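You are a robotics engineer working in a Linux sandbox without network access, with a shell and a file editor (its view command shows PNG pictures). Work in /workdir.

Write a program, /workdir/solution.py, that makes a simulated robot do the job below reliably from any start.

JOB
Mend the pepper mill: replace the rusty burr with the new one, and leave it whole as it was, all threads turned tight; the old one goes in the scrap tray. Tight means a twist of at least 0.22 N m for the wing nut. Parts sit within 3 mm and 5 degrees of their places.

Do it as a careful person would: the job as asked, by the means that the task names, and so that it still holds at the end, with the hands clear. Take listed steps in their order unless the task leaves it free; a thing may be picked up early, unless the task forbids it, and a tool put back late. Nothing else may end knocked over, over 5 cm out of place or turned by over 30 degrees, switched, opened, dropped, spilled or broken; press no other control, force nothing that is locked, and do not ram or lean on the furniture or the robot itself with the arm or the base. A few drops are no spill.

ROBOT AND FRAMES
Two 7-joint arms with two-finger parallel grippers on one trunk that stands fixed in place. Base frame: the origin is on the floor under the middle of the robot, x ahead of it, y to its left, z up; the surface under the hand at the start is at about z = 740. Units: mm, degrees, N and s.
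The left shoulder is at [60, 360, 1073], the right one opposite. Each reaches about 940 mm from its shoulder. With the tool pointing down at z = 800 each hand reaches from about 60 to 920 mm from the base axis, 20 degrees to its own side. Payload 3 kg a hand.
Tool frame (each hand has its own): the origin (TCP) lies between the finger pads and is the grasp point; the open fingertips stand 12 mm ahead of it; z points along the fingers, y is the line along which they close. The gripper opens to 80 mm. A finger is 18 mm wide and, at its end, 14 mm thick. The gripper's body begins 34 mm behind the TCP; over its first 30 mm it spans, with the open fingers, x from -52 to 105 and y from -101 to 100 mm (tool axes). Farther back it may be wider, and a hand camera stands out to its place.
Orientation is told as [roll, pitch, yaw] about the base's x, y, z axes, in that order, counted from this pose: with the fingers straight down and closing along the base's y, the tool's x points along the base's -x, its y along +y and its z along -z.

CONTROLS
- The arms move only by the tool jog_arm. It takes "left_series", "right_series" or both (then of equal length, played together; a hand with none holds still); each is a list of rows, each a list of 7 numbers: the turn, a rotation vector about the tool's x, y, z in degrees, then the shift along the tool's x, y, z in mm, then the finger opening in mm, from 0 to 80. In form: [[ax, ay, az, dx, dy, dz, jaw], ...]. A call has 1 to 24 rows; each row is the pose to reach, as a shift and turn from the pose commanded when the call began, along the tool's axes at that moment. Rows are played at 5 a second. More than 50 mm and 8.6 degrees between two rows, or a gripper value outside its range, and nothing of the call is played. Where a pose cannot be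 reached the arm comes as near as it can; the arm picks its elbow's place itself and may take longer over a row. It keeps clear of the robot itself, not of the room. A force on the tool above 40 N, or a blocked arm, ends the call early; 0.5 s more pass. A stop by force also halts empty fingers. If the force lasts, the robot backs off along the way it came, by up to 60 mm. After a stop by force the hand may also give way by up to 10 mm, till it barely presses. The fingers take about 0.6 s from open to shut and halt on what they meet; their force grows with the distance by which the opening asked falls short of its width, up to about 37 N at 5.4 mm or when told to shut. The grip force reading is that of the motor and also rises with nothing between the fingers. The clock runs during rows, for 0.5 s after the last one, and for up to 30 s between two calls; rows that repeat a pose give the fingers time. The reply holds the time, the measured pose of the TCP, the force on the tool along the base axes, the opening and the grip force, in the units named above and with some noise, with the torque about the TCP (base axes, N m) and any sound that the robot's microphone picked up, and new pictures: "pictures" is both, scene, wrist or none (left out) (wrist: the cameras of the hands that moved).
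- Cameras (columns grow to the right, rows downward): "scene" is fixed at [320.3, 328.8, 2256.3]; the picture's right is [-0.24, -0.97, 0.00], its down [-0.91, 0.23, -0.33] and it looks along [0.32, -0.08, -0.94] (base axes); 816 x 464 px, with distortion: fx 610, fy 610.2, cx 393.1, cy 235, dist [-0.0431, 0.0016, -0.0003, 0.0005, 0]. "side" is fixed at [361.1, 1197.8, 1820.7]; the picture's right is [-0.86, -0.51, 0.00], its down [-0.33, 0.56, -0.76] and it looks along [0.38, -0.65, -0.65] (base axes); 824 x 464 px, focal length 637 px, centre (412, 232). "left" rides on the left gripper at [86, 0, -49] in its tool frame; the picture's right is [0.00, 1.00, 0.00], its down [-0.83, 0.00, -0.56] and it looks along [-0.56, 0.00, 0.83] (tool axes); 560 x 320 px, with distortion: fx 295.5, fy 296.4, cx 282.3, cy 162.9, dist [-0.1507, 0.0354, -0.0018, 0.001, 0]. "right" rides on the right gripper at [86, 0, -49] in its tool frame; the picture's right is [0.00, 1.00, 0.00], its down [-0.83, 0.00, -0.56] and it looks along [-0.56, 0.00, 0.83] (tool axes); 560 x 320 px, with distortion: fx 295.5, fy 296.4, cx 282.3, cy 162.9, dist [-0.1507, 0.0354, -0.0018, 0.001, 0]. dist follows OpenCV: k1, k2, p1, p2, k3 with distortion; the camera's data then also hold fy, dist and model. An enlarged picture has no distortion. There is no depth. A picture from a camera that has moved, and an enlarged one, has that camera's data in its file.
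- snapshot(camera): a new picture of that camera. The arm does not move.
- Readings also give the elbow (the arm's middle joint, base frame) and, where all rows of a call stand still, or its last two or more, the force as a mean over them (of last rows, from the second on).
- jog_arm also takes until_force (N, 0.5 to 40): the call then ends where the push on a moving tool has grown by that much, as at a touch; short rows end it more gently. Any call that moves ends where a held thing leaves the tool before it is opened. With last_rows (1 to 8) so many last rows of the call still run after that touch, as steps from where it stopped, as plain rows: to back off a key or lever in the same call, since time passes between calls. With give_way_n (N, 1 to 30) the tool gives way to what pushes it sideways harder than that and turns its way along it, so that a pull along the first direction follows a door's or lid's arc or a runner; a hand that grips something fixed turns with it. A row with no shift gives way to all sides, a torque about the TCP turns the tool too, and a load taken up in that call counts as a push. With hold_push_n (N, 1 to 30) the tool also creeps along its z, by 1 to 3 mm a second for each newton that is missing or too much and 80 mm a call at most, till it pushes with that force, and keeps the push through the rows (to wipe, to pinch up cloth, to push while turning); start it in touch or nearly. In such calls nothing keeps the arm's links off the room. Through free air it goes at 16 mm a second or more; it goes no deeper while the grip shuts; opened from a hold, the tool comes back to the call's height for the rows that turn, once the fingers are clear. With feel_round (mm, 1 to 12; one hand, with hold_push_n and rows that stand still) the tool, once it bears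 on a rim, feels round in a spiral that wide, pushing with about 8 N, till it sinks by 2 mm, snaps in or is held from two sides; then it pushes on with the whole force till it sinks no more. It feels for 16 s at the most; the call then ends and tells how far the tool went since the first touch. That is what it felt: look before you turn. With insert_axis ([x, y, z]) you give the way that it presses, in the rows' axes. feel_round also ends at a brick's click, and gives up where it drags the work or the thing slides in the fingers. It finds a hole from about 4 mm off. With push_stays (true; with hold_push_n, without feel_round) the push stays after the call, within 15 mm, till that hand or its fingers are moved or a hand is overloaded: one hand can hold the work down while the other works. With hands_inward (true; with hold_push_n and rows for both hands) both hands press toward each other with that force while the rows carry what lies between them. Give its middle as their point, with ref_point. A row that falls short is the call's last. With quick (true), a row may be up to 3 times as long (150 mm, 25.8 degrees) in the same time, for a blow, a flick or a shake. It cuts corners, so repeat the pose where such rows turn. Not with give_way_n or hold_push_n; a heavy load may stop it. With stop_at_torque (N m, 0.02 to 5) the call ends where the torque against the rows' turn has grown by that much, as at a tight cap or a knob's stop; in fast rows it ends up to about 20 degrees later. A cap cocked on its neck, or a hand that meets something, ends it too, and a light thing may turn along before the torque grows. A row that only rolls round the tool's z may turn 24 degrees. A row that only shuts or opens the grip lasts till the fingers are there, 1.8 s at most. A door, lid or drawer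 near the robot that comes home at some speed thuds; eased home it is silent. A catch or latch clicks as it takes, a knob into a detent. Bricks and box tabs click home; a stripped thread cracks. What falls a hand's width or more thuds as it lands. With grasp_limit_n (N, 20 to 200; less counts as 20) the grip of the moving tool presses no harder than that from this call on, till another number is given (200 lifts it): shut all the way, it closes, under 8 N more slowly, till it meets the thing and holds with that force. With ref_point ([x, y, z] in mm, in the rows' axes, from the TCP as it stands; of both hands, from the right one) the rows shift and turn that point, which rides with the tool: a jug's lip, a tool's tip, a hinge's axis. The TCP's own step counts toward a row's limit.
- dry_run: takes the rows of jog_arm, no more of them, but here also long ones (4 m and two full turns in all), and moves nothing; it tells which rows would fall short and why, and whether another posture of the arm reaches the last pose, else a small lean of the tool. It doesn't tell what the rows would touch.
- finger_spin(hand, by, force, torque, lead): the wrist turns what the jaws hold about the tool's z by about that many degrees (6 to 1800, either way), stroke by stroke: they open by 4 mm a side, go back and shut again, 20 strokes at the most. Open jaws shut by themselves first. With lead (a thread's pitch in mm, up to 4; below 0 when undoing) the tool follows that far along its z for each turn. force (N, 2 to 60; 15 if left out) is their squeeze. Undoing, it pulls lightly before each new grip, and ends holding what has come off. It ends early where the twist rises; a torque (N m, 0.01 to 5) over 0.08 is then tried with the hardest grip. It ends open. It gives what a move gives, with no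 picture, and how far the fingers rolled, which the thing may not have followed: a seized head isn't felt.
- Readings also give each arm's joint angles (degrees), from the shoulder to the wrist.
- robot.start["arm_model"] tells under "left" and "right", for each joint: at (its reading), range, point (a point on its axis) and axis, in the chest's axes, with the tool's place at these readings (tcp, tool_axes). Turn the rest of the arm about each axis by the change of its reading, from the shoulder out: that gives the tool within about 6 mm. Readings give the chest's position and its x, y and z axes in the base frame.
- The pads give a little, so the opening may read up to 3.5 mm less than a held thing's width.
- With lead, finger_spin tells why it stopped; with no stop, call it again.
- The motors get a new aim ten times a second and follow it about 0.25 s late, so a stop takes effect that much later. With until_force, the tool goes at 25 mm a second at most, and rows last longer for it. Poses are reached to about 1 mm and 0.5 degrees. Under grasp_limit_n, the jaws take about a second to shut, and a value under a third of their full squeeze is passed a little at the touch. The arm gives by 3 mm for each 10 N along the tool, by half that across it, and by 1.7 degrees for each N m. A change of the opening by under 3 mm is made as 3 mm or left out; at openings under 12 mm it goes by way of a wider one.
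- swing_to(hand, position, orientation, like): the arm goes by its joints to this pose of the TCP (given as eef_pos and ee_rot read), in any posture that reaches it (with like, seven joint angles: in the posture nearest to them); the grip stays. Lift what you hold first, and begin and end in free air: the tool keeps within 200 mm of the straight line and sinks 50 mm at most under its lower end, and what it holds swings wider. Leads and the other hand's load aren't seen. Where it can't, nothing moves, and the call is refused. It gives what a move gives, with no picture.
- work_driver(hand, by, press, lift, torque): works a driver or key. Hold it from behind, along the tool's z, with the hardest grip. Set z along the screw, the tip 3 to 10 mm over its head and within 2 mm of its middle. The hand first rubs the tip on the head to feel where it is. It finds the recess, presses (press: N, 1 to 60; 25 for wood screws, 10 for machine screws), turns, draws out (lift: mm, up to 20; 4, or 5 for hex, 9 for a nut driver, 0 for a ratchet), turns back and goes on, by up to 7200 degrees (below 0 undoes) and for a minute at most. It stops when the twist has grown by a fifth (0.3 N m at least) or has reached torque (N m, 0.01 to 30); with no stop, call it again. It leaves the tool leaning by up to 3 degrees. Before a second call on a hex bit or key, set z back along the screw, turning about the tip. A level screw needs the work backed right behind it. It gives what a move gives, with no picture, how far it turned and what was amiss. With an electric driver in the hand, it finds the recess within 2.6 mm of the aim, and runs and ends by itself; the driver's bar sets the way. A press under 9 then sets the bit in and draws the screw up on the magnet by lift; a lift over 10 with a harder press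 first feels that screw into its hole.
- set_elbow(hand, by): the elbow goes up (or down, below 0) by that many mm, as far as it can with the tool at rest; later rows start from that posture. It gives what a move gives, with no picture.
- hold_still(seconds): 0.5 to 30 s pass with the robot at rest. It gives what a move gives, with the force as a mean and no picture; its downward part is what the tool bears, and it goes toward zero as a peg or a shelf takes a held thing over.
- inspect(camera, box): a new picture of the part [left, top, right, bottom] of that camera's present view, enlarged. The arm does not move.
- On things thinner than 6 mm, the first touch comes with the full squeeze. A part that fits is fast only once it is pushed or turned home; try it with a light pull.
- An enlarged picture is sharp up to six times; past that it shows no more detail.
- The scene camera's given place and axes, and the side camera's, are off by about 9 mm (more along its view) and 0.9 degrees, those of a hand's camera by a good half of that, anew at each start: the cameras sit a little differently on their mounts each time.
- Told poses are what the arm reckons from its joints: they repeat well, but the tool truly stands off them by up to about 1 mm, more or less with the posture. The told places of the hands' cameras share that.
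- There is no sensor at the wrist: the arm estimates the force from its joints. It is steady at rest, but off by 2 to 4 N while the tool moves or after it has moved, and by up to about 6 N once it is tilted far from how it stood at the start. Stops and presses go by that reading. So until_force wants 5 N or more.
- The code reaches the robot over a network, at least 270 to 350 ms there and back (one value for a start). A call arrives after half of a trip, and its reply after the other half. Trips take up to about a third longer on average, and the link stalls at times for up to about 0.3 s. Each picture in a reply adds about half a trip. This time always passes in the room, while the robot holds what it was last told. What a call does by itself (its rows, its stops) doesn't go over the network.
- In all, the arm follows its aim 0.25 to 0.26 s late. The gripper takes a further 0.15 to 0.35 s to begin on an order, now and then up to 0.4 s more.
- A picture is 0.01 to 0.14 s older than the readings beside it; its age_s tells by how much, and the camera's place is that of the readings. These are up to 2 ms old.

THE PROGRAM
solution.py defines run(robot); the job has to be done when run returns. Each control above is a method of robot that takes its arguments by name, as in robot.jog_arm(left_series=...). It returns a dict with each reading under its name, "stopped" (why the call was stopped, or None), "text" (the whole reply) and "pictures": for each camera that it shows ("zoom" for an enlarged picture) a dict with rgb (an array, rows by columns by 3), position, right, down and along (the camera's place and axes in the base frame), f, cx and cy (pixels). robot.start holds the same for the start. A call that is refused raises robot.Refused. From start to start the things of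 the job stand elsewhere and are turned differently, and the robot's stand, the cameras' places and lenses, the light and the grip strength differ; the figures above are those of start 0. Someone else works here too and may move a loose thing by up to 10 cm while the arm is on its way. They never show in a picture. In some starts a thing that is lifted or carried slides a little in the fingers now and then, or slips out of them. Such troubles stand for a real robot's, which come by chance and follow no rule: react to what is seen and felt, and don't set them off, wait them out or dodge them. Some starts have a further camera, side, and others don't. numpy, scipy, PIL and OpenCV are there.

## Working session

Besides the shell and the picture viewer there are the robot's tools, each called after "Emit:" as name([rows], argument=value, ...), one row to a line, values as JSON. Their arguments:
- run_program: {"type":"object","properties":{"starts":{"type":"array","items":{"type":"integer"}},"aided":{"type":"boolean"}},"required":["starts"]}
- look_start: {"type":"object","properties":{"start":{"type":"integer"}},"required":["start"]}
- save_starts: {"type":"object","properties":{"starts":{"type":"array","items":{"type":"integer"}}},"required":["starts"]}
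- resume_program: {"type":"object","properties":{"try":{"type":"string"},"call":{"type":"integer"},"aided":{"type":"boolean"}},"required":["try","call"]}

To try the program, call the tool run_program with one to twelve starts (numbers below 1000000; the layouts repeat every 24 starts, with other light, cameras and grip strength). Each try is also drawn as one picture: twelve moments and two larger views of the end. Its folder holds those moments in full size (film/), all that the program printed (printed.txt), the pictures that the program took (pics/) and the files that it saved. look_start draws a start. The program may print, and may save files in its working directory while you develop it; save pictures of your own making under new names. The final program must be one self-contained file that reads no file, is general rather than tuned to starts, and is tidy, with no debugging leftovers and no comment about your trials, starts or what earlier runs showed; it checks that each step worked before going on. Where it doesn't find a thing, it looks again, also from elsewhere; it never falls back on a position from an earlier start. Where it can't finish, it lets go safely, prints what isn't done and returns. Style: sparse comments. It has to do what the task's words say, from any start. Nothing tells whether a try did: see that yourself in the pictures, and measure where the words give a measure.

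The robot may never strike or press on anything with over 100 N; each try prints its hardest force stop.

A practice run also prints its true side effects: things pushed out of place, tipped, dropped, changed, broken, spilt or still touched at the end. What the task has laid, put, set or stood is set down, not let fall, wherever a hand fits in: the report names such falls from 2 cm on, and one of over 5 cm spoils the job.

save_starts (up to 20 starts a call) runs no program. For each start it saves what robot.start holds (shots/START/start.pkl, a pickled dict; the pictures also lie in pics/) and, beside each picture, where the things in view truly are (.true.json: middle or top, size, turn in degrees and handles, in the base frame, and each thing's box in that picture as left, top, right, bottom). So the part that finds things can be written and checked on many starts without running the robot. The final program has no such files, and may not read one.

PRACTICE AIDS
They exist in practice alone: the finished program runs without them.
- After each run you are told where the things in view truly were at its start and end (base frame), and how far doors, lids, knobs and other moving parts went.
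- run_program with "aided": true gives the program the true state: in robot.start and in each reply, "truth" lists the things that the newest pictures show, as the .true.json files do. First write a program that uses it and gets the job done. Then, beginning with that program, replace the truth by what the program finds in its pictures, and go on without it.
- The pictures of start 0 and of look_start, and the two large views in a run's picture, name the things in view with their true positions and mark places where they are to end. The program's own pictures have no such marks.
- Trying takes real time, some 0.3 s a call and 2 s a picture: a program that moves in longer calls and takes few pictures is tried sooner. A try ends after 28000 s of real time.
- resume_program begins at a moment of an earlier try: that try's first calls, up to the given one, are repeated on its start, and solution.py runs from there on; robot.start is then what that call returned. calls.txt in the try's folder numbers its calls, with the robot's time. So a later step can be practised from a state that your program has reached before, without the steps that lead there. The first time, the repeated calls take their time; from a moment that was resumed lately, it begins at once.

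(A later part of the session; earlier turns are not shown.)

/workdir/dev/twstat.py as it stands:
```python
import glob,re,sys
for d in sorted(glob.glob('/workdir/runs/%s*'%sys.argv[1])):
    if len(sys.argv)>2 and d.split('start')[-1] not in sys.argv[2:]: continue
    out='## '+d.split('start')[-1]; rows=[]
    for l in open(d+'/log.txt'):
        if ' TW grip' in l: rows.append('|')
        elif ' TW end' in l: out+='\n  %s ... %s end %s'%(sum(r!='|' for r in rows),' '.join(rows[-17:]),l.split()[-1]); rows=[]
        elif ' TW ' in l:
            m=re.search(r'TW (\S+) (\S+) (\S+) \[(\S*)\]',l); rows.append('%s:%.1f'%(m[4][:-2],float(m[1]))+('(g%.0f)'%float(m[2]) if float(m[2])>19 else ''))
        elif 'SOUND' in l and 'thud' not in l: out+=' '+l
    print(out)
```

Emit:
run_program(starts=[53,54,56,57,58,60,61,62,63,64,65,66], aided=true)

```text
start 53: the program ran to its end; ended at 1204 s after 490 calls; force stops 0; side effects: none; picture: runs/051_start53/film.png
truly, at the start (base frame, mm): burr middle [751.0, -54.0, 813.0], turned -115.0 degrees; green hopper middle [800.0, 120.0, 840.0], turned -90.0 degrees; red bridge middle [800.0, 120.0, 883.0], turned -90.0 degrees; crank middle [833.0, 101.0, 927.0], turned -30.0 degrees; wing nut middle [800.0, 180.0, 892.0], turned -90.0 degrees; wing nut middle [800.0, 60.0, 892.0], turned -90.0 degrees; rusty burr middle [800.0, 120.0, 861.0], turned -90.0 degrees; scrap tray top [820.0, -195.0, 744.0], turned -90.0 degrees
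truly, at the end (base frame, mm): burr middle [800.0, 120.0, 861.0], turned -147.0 degrees; green hopper middle [800.0, 119.0, 840.0], turned -93.0 degrees; red bridge middle [801.0, 120.0, 883.0], turned -90.0 degrees; crank middle [835.0, 103.0, 927.0], turned -27.0 degrees; wing nut middle [800.0, 180.0, 893.0], turned 84.0 degrees; wing nut middle [800.0, 60.0, 892.0], turned -127.0 degrees; rusty burr middle [820.0, -196.0, 757.0], turned 91.0 degrees; scrap tray top [820.0, -195.0, 744.0], turned -90.0 degrees
The mill is mended.

start 54: the program ran to its end; ended at 1390 s after 598 calls; force stops 0; side effects: none; picture: runs/051_start54/film.png
truly, at the start (base frame, mm): burr middle [671.0, -23.0, 813.0], turned -85.0 degrees; green hopper middle [800.0, 120.0, 840.0], turned -90.0 degrees; red bridge middle [800.0, 120.0, 883.0], turned -90.0 degrees; crank middle [833.0, 101.0, 927.0], turned -30.0 degrees; wing nut middle [800.0, 180.0, 892.0], turned -90.0 degrees; wing nut middle [800.0, 60.0, 892.0], turned -90.0 degrees; rusty burr middle [800.0, 120.0, 861.0], turned -90.0 degrees; scrap tray top [820.0, -195.0, 744.0], turned -90.0 degrees; spindle block middle [671.0, -23.0, 750.0], turned -85.0 degrees
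truly, at the end (base frame, mm): burr middle [800.0, 119.0, 861.0], turned -88.0 degrees; green hopper middle [801.0, 120.0, 840.0], turned -90.0 degrees; red bridge middle [801.0, 119.0, 883.0], turned -90.0 degrees; crank middle [835.0, 101.0, 927.0], turned -28.0 degrees; wing nut middle [800.0, 180.0, 893.0], turned 85.0 degrees; wing nut middle [800.0, 60.0, 892.0], turned 154.0 degrees; rusty burr middle [820.0, -200.0, 757.0], turned 92.0 degrees; scrap tray top [820.0, -195.0, 744.0], turned -90.0 degrees
The mill is mended.

start 56: the program ran to its end; ended at 1169 s after 478 calls; force stops 0; side effects: none; picture: runs/051_start56/film.png
truly, at the start (base frame, mm): burr middle [700.0, -9.0, 813.0], turned -122.0 degrees; green hopper middle [800.0, 120.0, 840.0], turned -90.0 degrees; red bridge middle [800.0, 120.0, 883.0], turned -90.0 degrees; crank middle [833.0, 101.0, 927.0], turned -30.0 degrees; wing nut middle [800.0, 180.0, 892.0], turned -90.0 degrees; wing nut middle [800.0, 60.0, 892.0], turned -90.0 degrees; rusty burr middle [800.0, 120.0, 861.0], turned -90.0 degrees; scrap tray top [820.0, -195.0, 744.0], turned -90.0 degrees
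truly, at the end (base frame, mm): burr middle [800.0, 120.0, 861.0], turned -147.0 degrees; green hopper middle [801.0, 119.0, 840.0], turned -96.0 degrees; red bridge middle [801.0, 119.0, 883.0], turned -90.0 degrees; crank middle [835.0, 102.0, 927.0], turned -27.0 degrees; wing nut middle [800.0, 180.0, 893.0], turned 84.0 degrees; wing nut middle [800.0, 60.0, 892.0], turned 154.0 degrees; rusty burr middle [820.0, -200.0, 757.0], turned 92.0 degrees; scrap tray top [820.0, -195.0, 744.0], turned -90.0 degrees
The mill is mended.

start 57: the program ran to its end; ended at 1168 s after 480 calls; force stops 0; side effects: none; picture: runs/051_start57/film.png
truly, at the start (base frame, mm): burr middle [664.0, 42.0, 813.0], turned -116.0 degrees; green hopper middle [800.0, 120.0, 840.0], turned -90.0 degrees; red bridge middle [800.0, 120.0, 883.0], turned -90.0 degrees; crank middle [833.0, 101.0, 927.0], turned -30.0 degrees; wing nut middle [800.0, 180.0, 892.0], turned -90.0 degrees; wing nut middle [800.0, 60.0, 892.0], turned -90.0 degrees; rusty burr middle [800.0, 120.0, 861.0], turned -90.0 degrees; scrap tray top [820.0, -195.0, 744.0], turned -90.0 degrees
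truly, at the end (base frame, mm): burr middle [800.0, 120.0, 861.0], turned -146.0 degrees; green hopper middle [800.0, 119.0, 840.0], turned -88.0 degrees; red bridge middle [801.0, 119.0, 883.0], turned -90.0 degrees; crank middle [834.0, 103.0, 927.0], turned -27.0 degrees; wing nut middle [800.0, 180.0, 893.0], turned 87.0 degrees; wing nut middle [800.0, 60.0, 892.0], turned -133.0 degrees; rusty burr middle [820.0, -195.0, 757.0], turned 91.0 degrees; scrap tray top [820.0, -195.0, 744.0], turned -90.0 degrees
The mill is mended.

start 58: the program ran to its end; ended at 1228 s after 507 calls; force stops 0; side effects: none; picture: runs/051_start58/film.png
truly, at the start (base frame, mm): burr middle [643.0, -37.0, 813.0], turned -74.0 degrees; green hopper middle [800.0, 120.0, 840.0], turned -90.0 degrees; red bridge middle [800.0, 120.0, 883.0], turned -90.0 degrees; crank middle [833.0, 101.0, 927.0], turned -30.0 degrees; wing nut middle [800.0, 180.0, 892.0], turned -90.0 degrees; wing nut middle [800.0, 60.0, 892.0], turned -90.0 degrees; rusty burr middle [800.0, 120.0, 861.0], turned -90.0 degrees; scrap tray top [820.0, -195.0, 744.0], turned -90.0 degrees; spindle block middle [643.0, -37.0, 750.0], turned -74.0 degrees
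truly, at the end (base frame, mm): burr middle [801.0, 119.0, 861.0], turned -87.0 degrees; green hopper middle [800.0, 119.0, 840.0], turned -95.0 degrees; red bridge middle [801.0, 119.0, 883.0], turned -90.0 degrees; crank middle [835.0, 102.0, 927.0], turned -27.0 degrees; wing nut middle [800.0, 180.0, 893.0], turned 86.0 degrees; wing nut middle [800.0, 60.0, 892.0], turned 156.0 degrees; rusty burr middle [819.0, -189.0, 757.0], turned 91.0 degrees; scrap tray top [820.0, -195.0, 744.0], turned -90.0 degrees
The mill is mended.

start 60: the program ran to its end; ended at 1196 s after 472 calls; force stops 0; side effects: none; picture: runs/051_start60/film.png
truly, at the start (base frame, mm): burr middle [788.0, -50.0, 813.0], turned -59.0 degrees; green hopper middle [800.0, 120.0, 840.0], turned -90.0 degrees; red bridge middle [800.0, 120.0, 883.0], turned -90.0 degrees; crank middle [833.0, 101.0, 927.0], turned -30.0 degrees; wing nut middle [800.0, 180.0, 892.0], turned -90.0 degrees; wing nut middle [800.0, 60.0, 892.0], turned -90.0 degrees; rusty burr middle [800.0, 120.0, 861.0], turned -90.0 degrees; scrap tray top [820.0, -195.0, 744.0], turned -90.0 degrees
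truly, at the end (base frame, mm): burr middle [800.0, 119.0, 861.0], turned -29.0 degrees; green hopper middle [800.0, 120.0, 840.0], turned -93.0 degrees; red bridge middle [801.0, 119.0, 883.0], turned 90.0 degrees; crank middle [834.0, 101.0, 927.0], turned -29.0 degrees; wing nut middle [800.0, 180.0, 893.0], turned 84.0 degrees; wing nut middle [800.0, 60.0, 892.0], turned -153.0 degrees; rusty burr middle [820.0, -186.0, 757.0], turned 91.0 degrees; scrap tray top [820.0, -195.0, 744.0], turned -90.0 degrees
The mill is mended.

start 61: the program ran to its end; ended at 1104 s after 453 calls; force stops 0; side effects: none; picture: runs/051_start61/film.png
truly, at the start (base frame, mm): burr middle [670.0, 64.0, 813.0], turned -109.0 degrees; green hopper middle [800.0, 120.0, 840.0], turned -90.0 degrees; red bridge middle [800.0, 120.0, 883.0], turned -90.0 degrees; crank middle [833.0, 101.0, 927.0], turned -30.0 degrees; wing nut middle [800.0, 180.0, 892.0], turned -90.0 degrees; wing nut middle [800.0, 60.0, 892.0], turned -90.0 degrees; rusty burr middle [800.0, 120.0, 861.0], turned -90.0 degrees; scrap tray top [820.0, -195.0, 744.0], turned -90.0 degrees
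truly, at the end (base frame, mm): burr middle [801.0, 120.0, 861.0], turned -148.0 degrees; green hopper middle [801.0, 120.0, 840.0], turned -96.0 degrees; red bridge middle [801.0, 119.0, 883.0], turned -90.0 degrees; crank middle [835.0, 102.0, 927.0], turned -28.0 degrees; wing nut middle [800.0, 180.0, 893.0], turned 63.0 degrees; wing nut middle [800.0, 60.0, 892.0], turned -172.0 degrees; rusty burr middle [820.0, -196.0, 757.0], turned 90.0 degrees; scrap tray top [820.0, -195.0, 744.0], turned -90.0 degrees
The mill is mended.

start 62: the program ran to its end; ended at 1069 s after 441 calls; force stops 0; side effects: none; picture: runs/051_start62/film.png
truly, at the start (base frame, mm): burr middle [654.0, -29.0, 813.0], turned -107.0 degrees; green hopper middle [800.0, 120.0, 840.0], turned -90.0 degrees; red bridge middle [800.0, 120.0, 883.0], turned -90.0 degrees; crank middle [833.0, 101.0, 927.0], turned -30.0 degrees; wing nut middle [800.0, 180.0, 892.0], turned -90.0 degrees; wing nut middle [800.0, 60.0, 892.0], turned -90.0 degrees; rusty burr middle [800.0, 120.0, 861.0], turned -90.0 degrees; scrap tray top [820.0, -195.0, 744.0], turned -90.0 degrees; spindle block middle [654.0, -29.0, 750.0], turned -107.0 degrees
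truly, at the end (base frame, mm): burr middle [800.0, 120.0, 861.0], turned -92.0 degrees; green hopper middle [800.0, 120.0, 840.0], turned -96.0 degrees; red bridge middle [801.0, 119.0, 883.0], turned -90.0 degrees; crank middle [833.0, 99.0, 927.0], turned -32.0 degrees; wing nut middle [800.0, 180.0, 893.0], turned 63.0 degrees; wing nut middle [800.0, 60.0, 892.0], turned 166.0 degrees; rusty burr middle [820.0, -197.0, 757.0], turned 92.0 degrees; scrap tray top [820.0, -195.0, 744.0], turned -90.0 degrees
The mill is mended.

start 63: the program ran to its end; ended at 1225 s after 470 calls; force stops 0; side effects: none; picture: runs/051_start63/film.png
truly, at the start (base frame, mm): burr middle [637.0, 38.0, 813.0], turned -96.0 degrees; green hopper middle [800.0, 120.0, 840.0], turned -90.0 degrees; red bridge middle [800.0, 120.0, 883.0], turned -90.0 degrees; crank middle [833.0, 101.0, 927.0], turned -30.0 degrees; wing nut middle [800.0, 180.0, 892.0], turned -90.0 degrees; wing nut middle [800.0, 60.0, 892.0], turned -90.0 degrees; rusty burr middle [800.0, 120.0, 861.0], turned -90.0 degrees; scrap tray top [820.0, -195.0, 744.0], turned -90.0 degrees; scrap tray middle [820.0, -195.0, 754.0], turned -90.0 degrees
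truly, at the end (base frame, mm): burr middle [801.0, 120.0, 861.0], turned -88.0 degrees; green hopper middle [801.0, 119.0, 840.0], turned 134.0 degrees; red bridge middle [801.0, 119.0, 883.0], turned -90.0 degrees; crank middle [834.0, 102.0, 927.0], turned -28.0 degrees; wing nut middle [800.0, 180.0, 893.0], turned 85.0 degrees; wing nut middle [800.0, 60.0, 892.0], turned 168.0 degrees; rusty burr middle [819.0, -194.0, 757.0], turned 89.0 degrees; scrap tray top [820.0, -195.0, 744.0], turned -90.0 degrees
The mill is mended.

start 64: the program ran to its end; ended at 1115 s after 466 calls; force stops 0; side effects: none; picture: runs/051_start64/film.png
truly, at the start (base frame, mm): burr middle [776.0, -53.0, 813.0], turned -103.0 degrees; green hopper middle [800.0, 120.0, 840.0], turned -90.0 degrees; red bridge middle [800.0, 120.0, 883.0], turned -90.0 degrees; crank middle [833.0, 101.0, 927.0], turned -30.0 degrees; wing nut middle [800.0, 180.0, 892.0], turned -90.0 degrees; wing nut middle [800.0, 60.0, 892.0], turned -90.0 degrees; rusty burr middle [800.0, 120.0, 861.0], turned -90.0 degrees; scrap tray top [820.0, -195.0, 744.0], turned -90.0 degrees
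truly, at the end (base frame, mm): burr middle [800.0, 120.0, 861.0], turned -149.0 degrees; green hopper middle [801.0, 119.0, 840.0], turned -94.0 degrees; red bridge middle [801.0, 120.0, 883.0], turned -90.0 degrees; crank middle [834.0, 101.0, 927.0], turned -29.0 degrees; wing nut middle [800.0, 180.0, 893.0], turned 62.0 degrees; wing nut middle [800.0, 60.0, 892.0], turned -99.0 degrees; rusty burr middle [819.0, -192.0, 757.0], turned 91.0 degrees; scrap tray top [820.0, -195.0, 744.0], turned -90.0 degrees
The mill is mended.

start 65: the program ran to its end; ended at 1228 s after 536 calls; force stops 0; side effects: none; picture: runs/051_start65/film.png
truly, at the start (base frame, mm): burr middle [666.0, 15.0, 813.0], turned -66.0 degrees; green hopper middle [800.0, 120.0, 840.0], turned -90.0 degrees; red bridge middle [800.0, 120.0, 883.0], turned -90.0 degrees; crank middle [833.0, 101.0, 927.0], turned -30.0 degrees; wing nut middle [800.0, 180.0, 892.0], turned -90.0 degrees; wing nut middle [800.0, 60.0, 892.0], turned -90.0 degrees; rusty burr middle [800.0, 120.0, 861.0], turned -90.0 degrees; scrap tray top [820.0, -195.0, 744.0], turned -90.0 degrees; spindle block middle [666.0, 15.0, 750.0], turned -66.0 degrees; scrap tray middle [820.0, -195.0, 754.0], turned -90.0 degrees
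truly, at the end (base frame, mm): burr middle [800.0, 119.0, 861.0], turned -89.0 degrees; green hopper middle [800.0, 119.0, 840.0], turned -96.0 degrees; red bridge middle [801.0, 119.0, 883.0], turned -90.0 degrees; crank middle [834.0, 100.0, 927.0], turned -29.0 degrees; wing nut middle [800.0, 180.0, 893.0], turned 87.0 degrees; wing nut middle [800.0, 60.0, 892.0], turned 158.0 degrees; rusty burr middle [822.0, -195.0, 756.0], turned 94.0 degrees; scrap tray top [820.0, -195.0, 744.0], turned -90.0 degrees
The mill is mended.

start 66: the program ran to its end; ended at 1490 s after 609 calls; force stops 0; side effects: none; picture: runs/051_start66/film.png
truly, at the start (base frame, mm): burr middle [669.0, -46.0, 813.0], turned -98.0 degrees; green hopper middle [800.0, 120.0, 840.0], turned -90.0 degrees; red bridge middle [800.0, 120.0, 883.0], turned -90.0 degrees; crank middle [833.0, 101.0, 927.0], turned -30.0 degrees; wing nut middle [800.0, 180.0, 892.0], turned -90.0 degrees; wing nut middle [800.0, 60.0, 892.0], turned -90.0 degrees; rusty burr middle [800.0, 120.0, 861.0], turned -90.0 degrees; scrap tray top [820.0, -195.0, 744.0], turned -90.0 degrees; scrap tray middle [820.0, -195.0, 754.0], turned -90.0 degrees; spindle block middle [669.0, -46.0, 750.0], turned -98.0 degrees
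truly, at the end (base frame, mm): burr middle [800.0, 120.0, 861.0], turned -90.0 degrees; green hopper middle [800.0, 120.0, 840.0], turned -82.0 degrees; red bridge middle [801.0, 120.0, 883.0], turned -90.0 degrees; crank middle [834.0, 101.0, 927.0], turned -30.0 degrees; wing nut middle [800.0, 180.0, 893.0], turned 67.0 degrees; wing nut middle [800.0, 60.0, 892.0], turned -124.0 degrees; rusty burr middle [818.0, -199.0, 757.0], turned 92.0 degrees; scrap tray top [820.0, -195.0, 744.0], turned -90.0 degrees
The mill is mended.
```

```bash
cd /workdir && ls && ls dev dev/src && wc -l dev/src/* && python dev/twstat.py 051
```

```text
dev
pics
runs
shots
show.py
solution.py
start0
dev:
bare.py
brief.py
build.py
cal0.py
cal1.py
cal2.py
cal3.py
cal4.py
colstat.py
confuse.py
depth.py
depthstat.py
devlog.py
dims.py
ed.py
exp022.py
expA.py
expB.py
exp_hop.py
exstat.py
fix0.npy
inject.py
lib.py
lint.py
mont.py
over.py
script.py
script.txt
seat.py
seatstat.py
slides.py
slipstat.py
spin.py
src
src_v1
src_v2
src_v3
src_v4
src_v5
t_cal.py
t_dry.py
t_find.py
t_loc.py
t_mask.py
t_mill.py
t_rearr.py
t_room.py
t_sight.py
twstat.py
undo.py
undostat.py
viz.py
x1.py
x5.py

dev/src:
00_head.py
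10_shapes.py
20_vision.py
30_arm.py
40_job.py
   85 dev/src/00_head.py
  135 dev/src/10_shapes.py
  357 dev/src/20_vision.py
  203 dev/src/30_arm.py
  886 dev/src/40_job.py
 1666 total
## 53
  2 ... | | | | -127:1.2 -127:1.4 end 0.06
  6 ... | | | 87:0.8 84:0.9 84:1.3 84:1.7(g19) 84:1.9(g21) 84:2.2(g24) end 0.07
## 54
  16 ... | -154:0.3 -158:0.4 -162:0.4 -165:0.6 -168:0.6 -172:0.6 -176:0.7 -180:0.8 177:0.8 173:0.8 170:1.0 166:1.0 163:1.0 159:1.0 156:1.0 153:1.3 end -0.10
  45 ... 134:1.1 130:1.2 | 127:1.2 123:1.4 120:1.3 116:1.2(g19) 112:1.4(g19) 109:1.4(g20) 105:1.5(g20) 101:1.5(g20) 98:1.4(g20) 94:1.6(g20) 90:1.7(g20) 86:1.6(g21) 85:2.0(g22) 85:2.3(g24) end 0.11
## 56
  13 ... | | | | -163:0.5 -167:0.5 -170:0.5 -174:0.6 -177:0.7 179:0.7 175:0.8 172:0.8 168:0.8 164:0.9 161:1.0 157:1.1 153:1.2 end 0.25
  20 ... 135:1.1 131:1.1 127:1.2 | 123:1.1 120:1.1 116:1.3 112:1.2 109:1.2 105:1.1 101:1.2 97:1.3 94:1.4 90:1.4 86:1.5 84:1.9 84:2.2(g21) end 0.21
## 57
  2 ... | | | | -135:1.1 -135:1.3 end 0.01
  5 ... | | | 87:1.1 87:1.4(g20) 86:1.5(g22) 86:1.9(g24) 86:2.4(g27) end 0.09
## 58
  4 ... | | | | 164:0.7 160:0.8 156:0.7 155:1.4 end -0.01
  46 ... 135:1.1 131:1.0 127:1.1 | 123:1.0 119:1.1 116:1.2 111:1.1 108:1.3 104:1.1 100:1.1 96:1.3 93:1.4 89:1.4 86:1.4 85:1.8(g20) 85:2.2(g22) end 0.16
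## 60
  4 ... | | | | -148:0.4 -152:0.4 -153:0.8 -153:1.7 end 0.00
  3 ... | | | 83:1.5 83:1.9(g19) 83:2.2(g21) end -0.14
## 61
  7 ... | | | | -155:0.5 -158:0.5 -162:0.6 -165:0.8 -169:0.7 -172:0.8 -173:1.4 end 0.08
  6 ... | | | 66:1.0 63:1.2 63:1.4(g19) 63:1.7(g21) 63:1.9(g24) 63:2.4(g26) end -0.08
## 62
  1 ... | | | | 166:1.4 end 0.05
  9 ... | | | 78:1.2 76:1.1 72:1.1 69:1.3 66:1.3 63:1.3(g19) 63:1.6(g21) 63:2.0(g24) 63:2.5(g26) end 0.10
## 63
  3 ... | | | | 169:0.7 167:1.1 167:1.4 end 0.02
  6 ... | | | 90:1.2 86:1.1 85:1.4 85:1.8(g19) 85:1.9(g22) 85:2.5(g24) end -0.03
## 64
  2 ... | | | | -99:0.8 -99:1.2 end 0.04
  10 ... | | | 80:0.6 76:0.5 73:0.6 69:0.6 65:0.7 62:0.8 62:1.4 62:1.5(g20) 62:2.0(g22) 62:2.2(g25) end 0.09
## 65
  13 ... | | | | -158:0.5 -162:0.5 -166:0.6 -169:0.7 -173:0.7 -176:0.7 180:0.7 176:0.8 173:0.8 169:1.0 165:1.2 162:1.1 158:1.3 end -0.13
  38 ... 138:1.2 133:1.3 130:1.2 126:1.1 | 122:1.3 118:1.2 114:1.3 111:1.2 107:1.4 103:1.5 100:1.4 96:1.4 92:1.3 88:1.4 87:1.8 87:2.2(g20) end -0.05
## 66
  2 ... | | | | -125:1.2 -125:1.5 end 0.24
  9 ... | | | 77:0.6 73:0.7 70:0.7 67:1.1 67:1.3 67:1.5(g20) 67:1.9(g22) 67:2.1(g24) 67:2.4(g27) end -0.01
```

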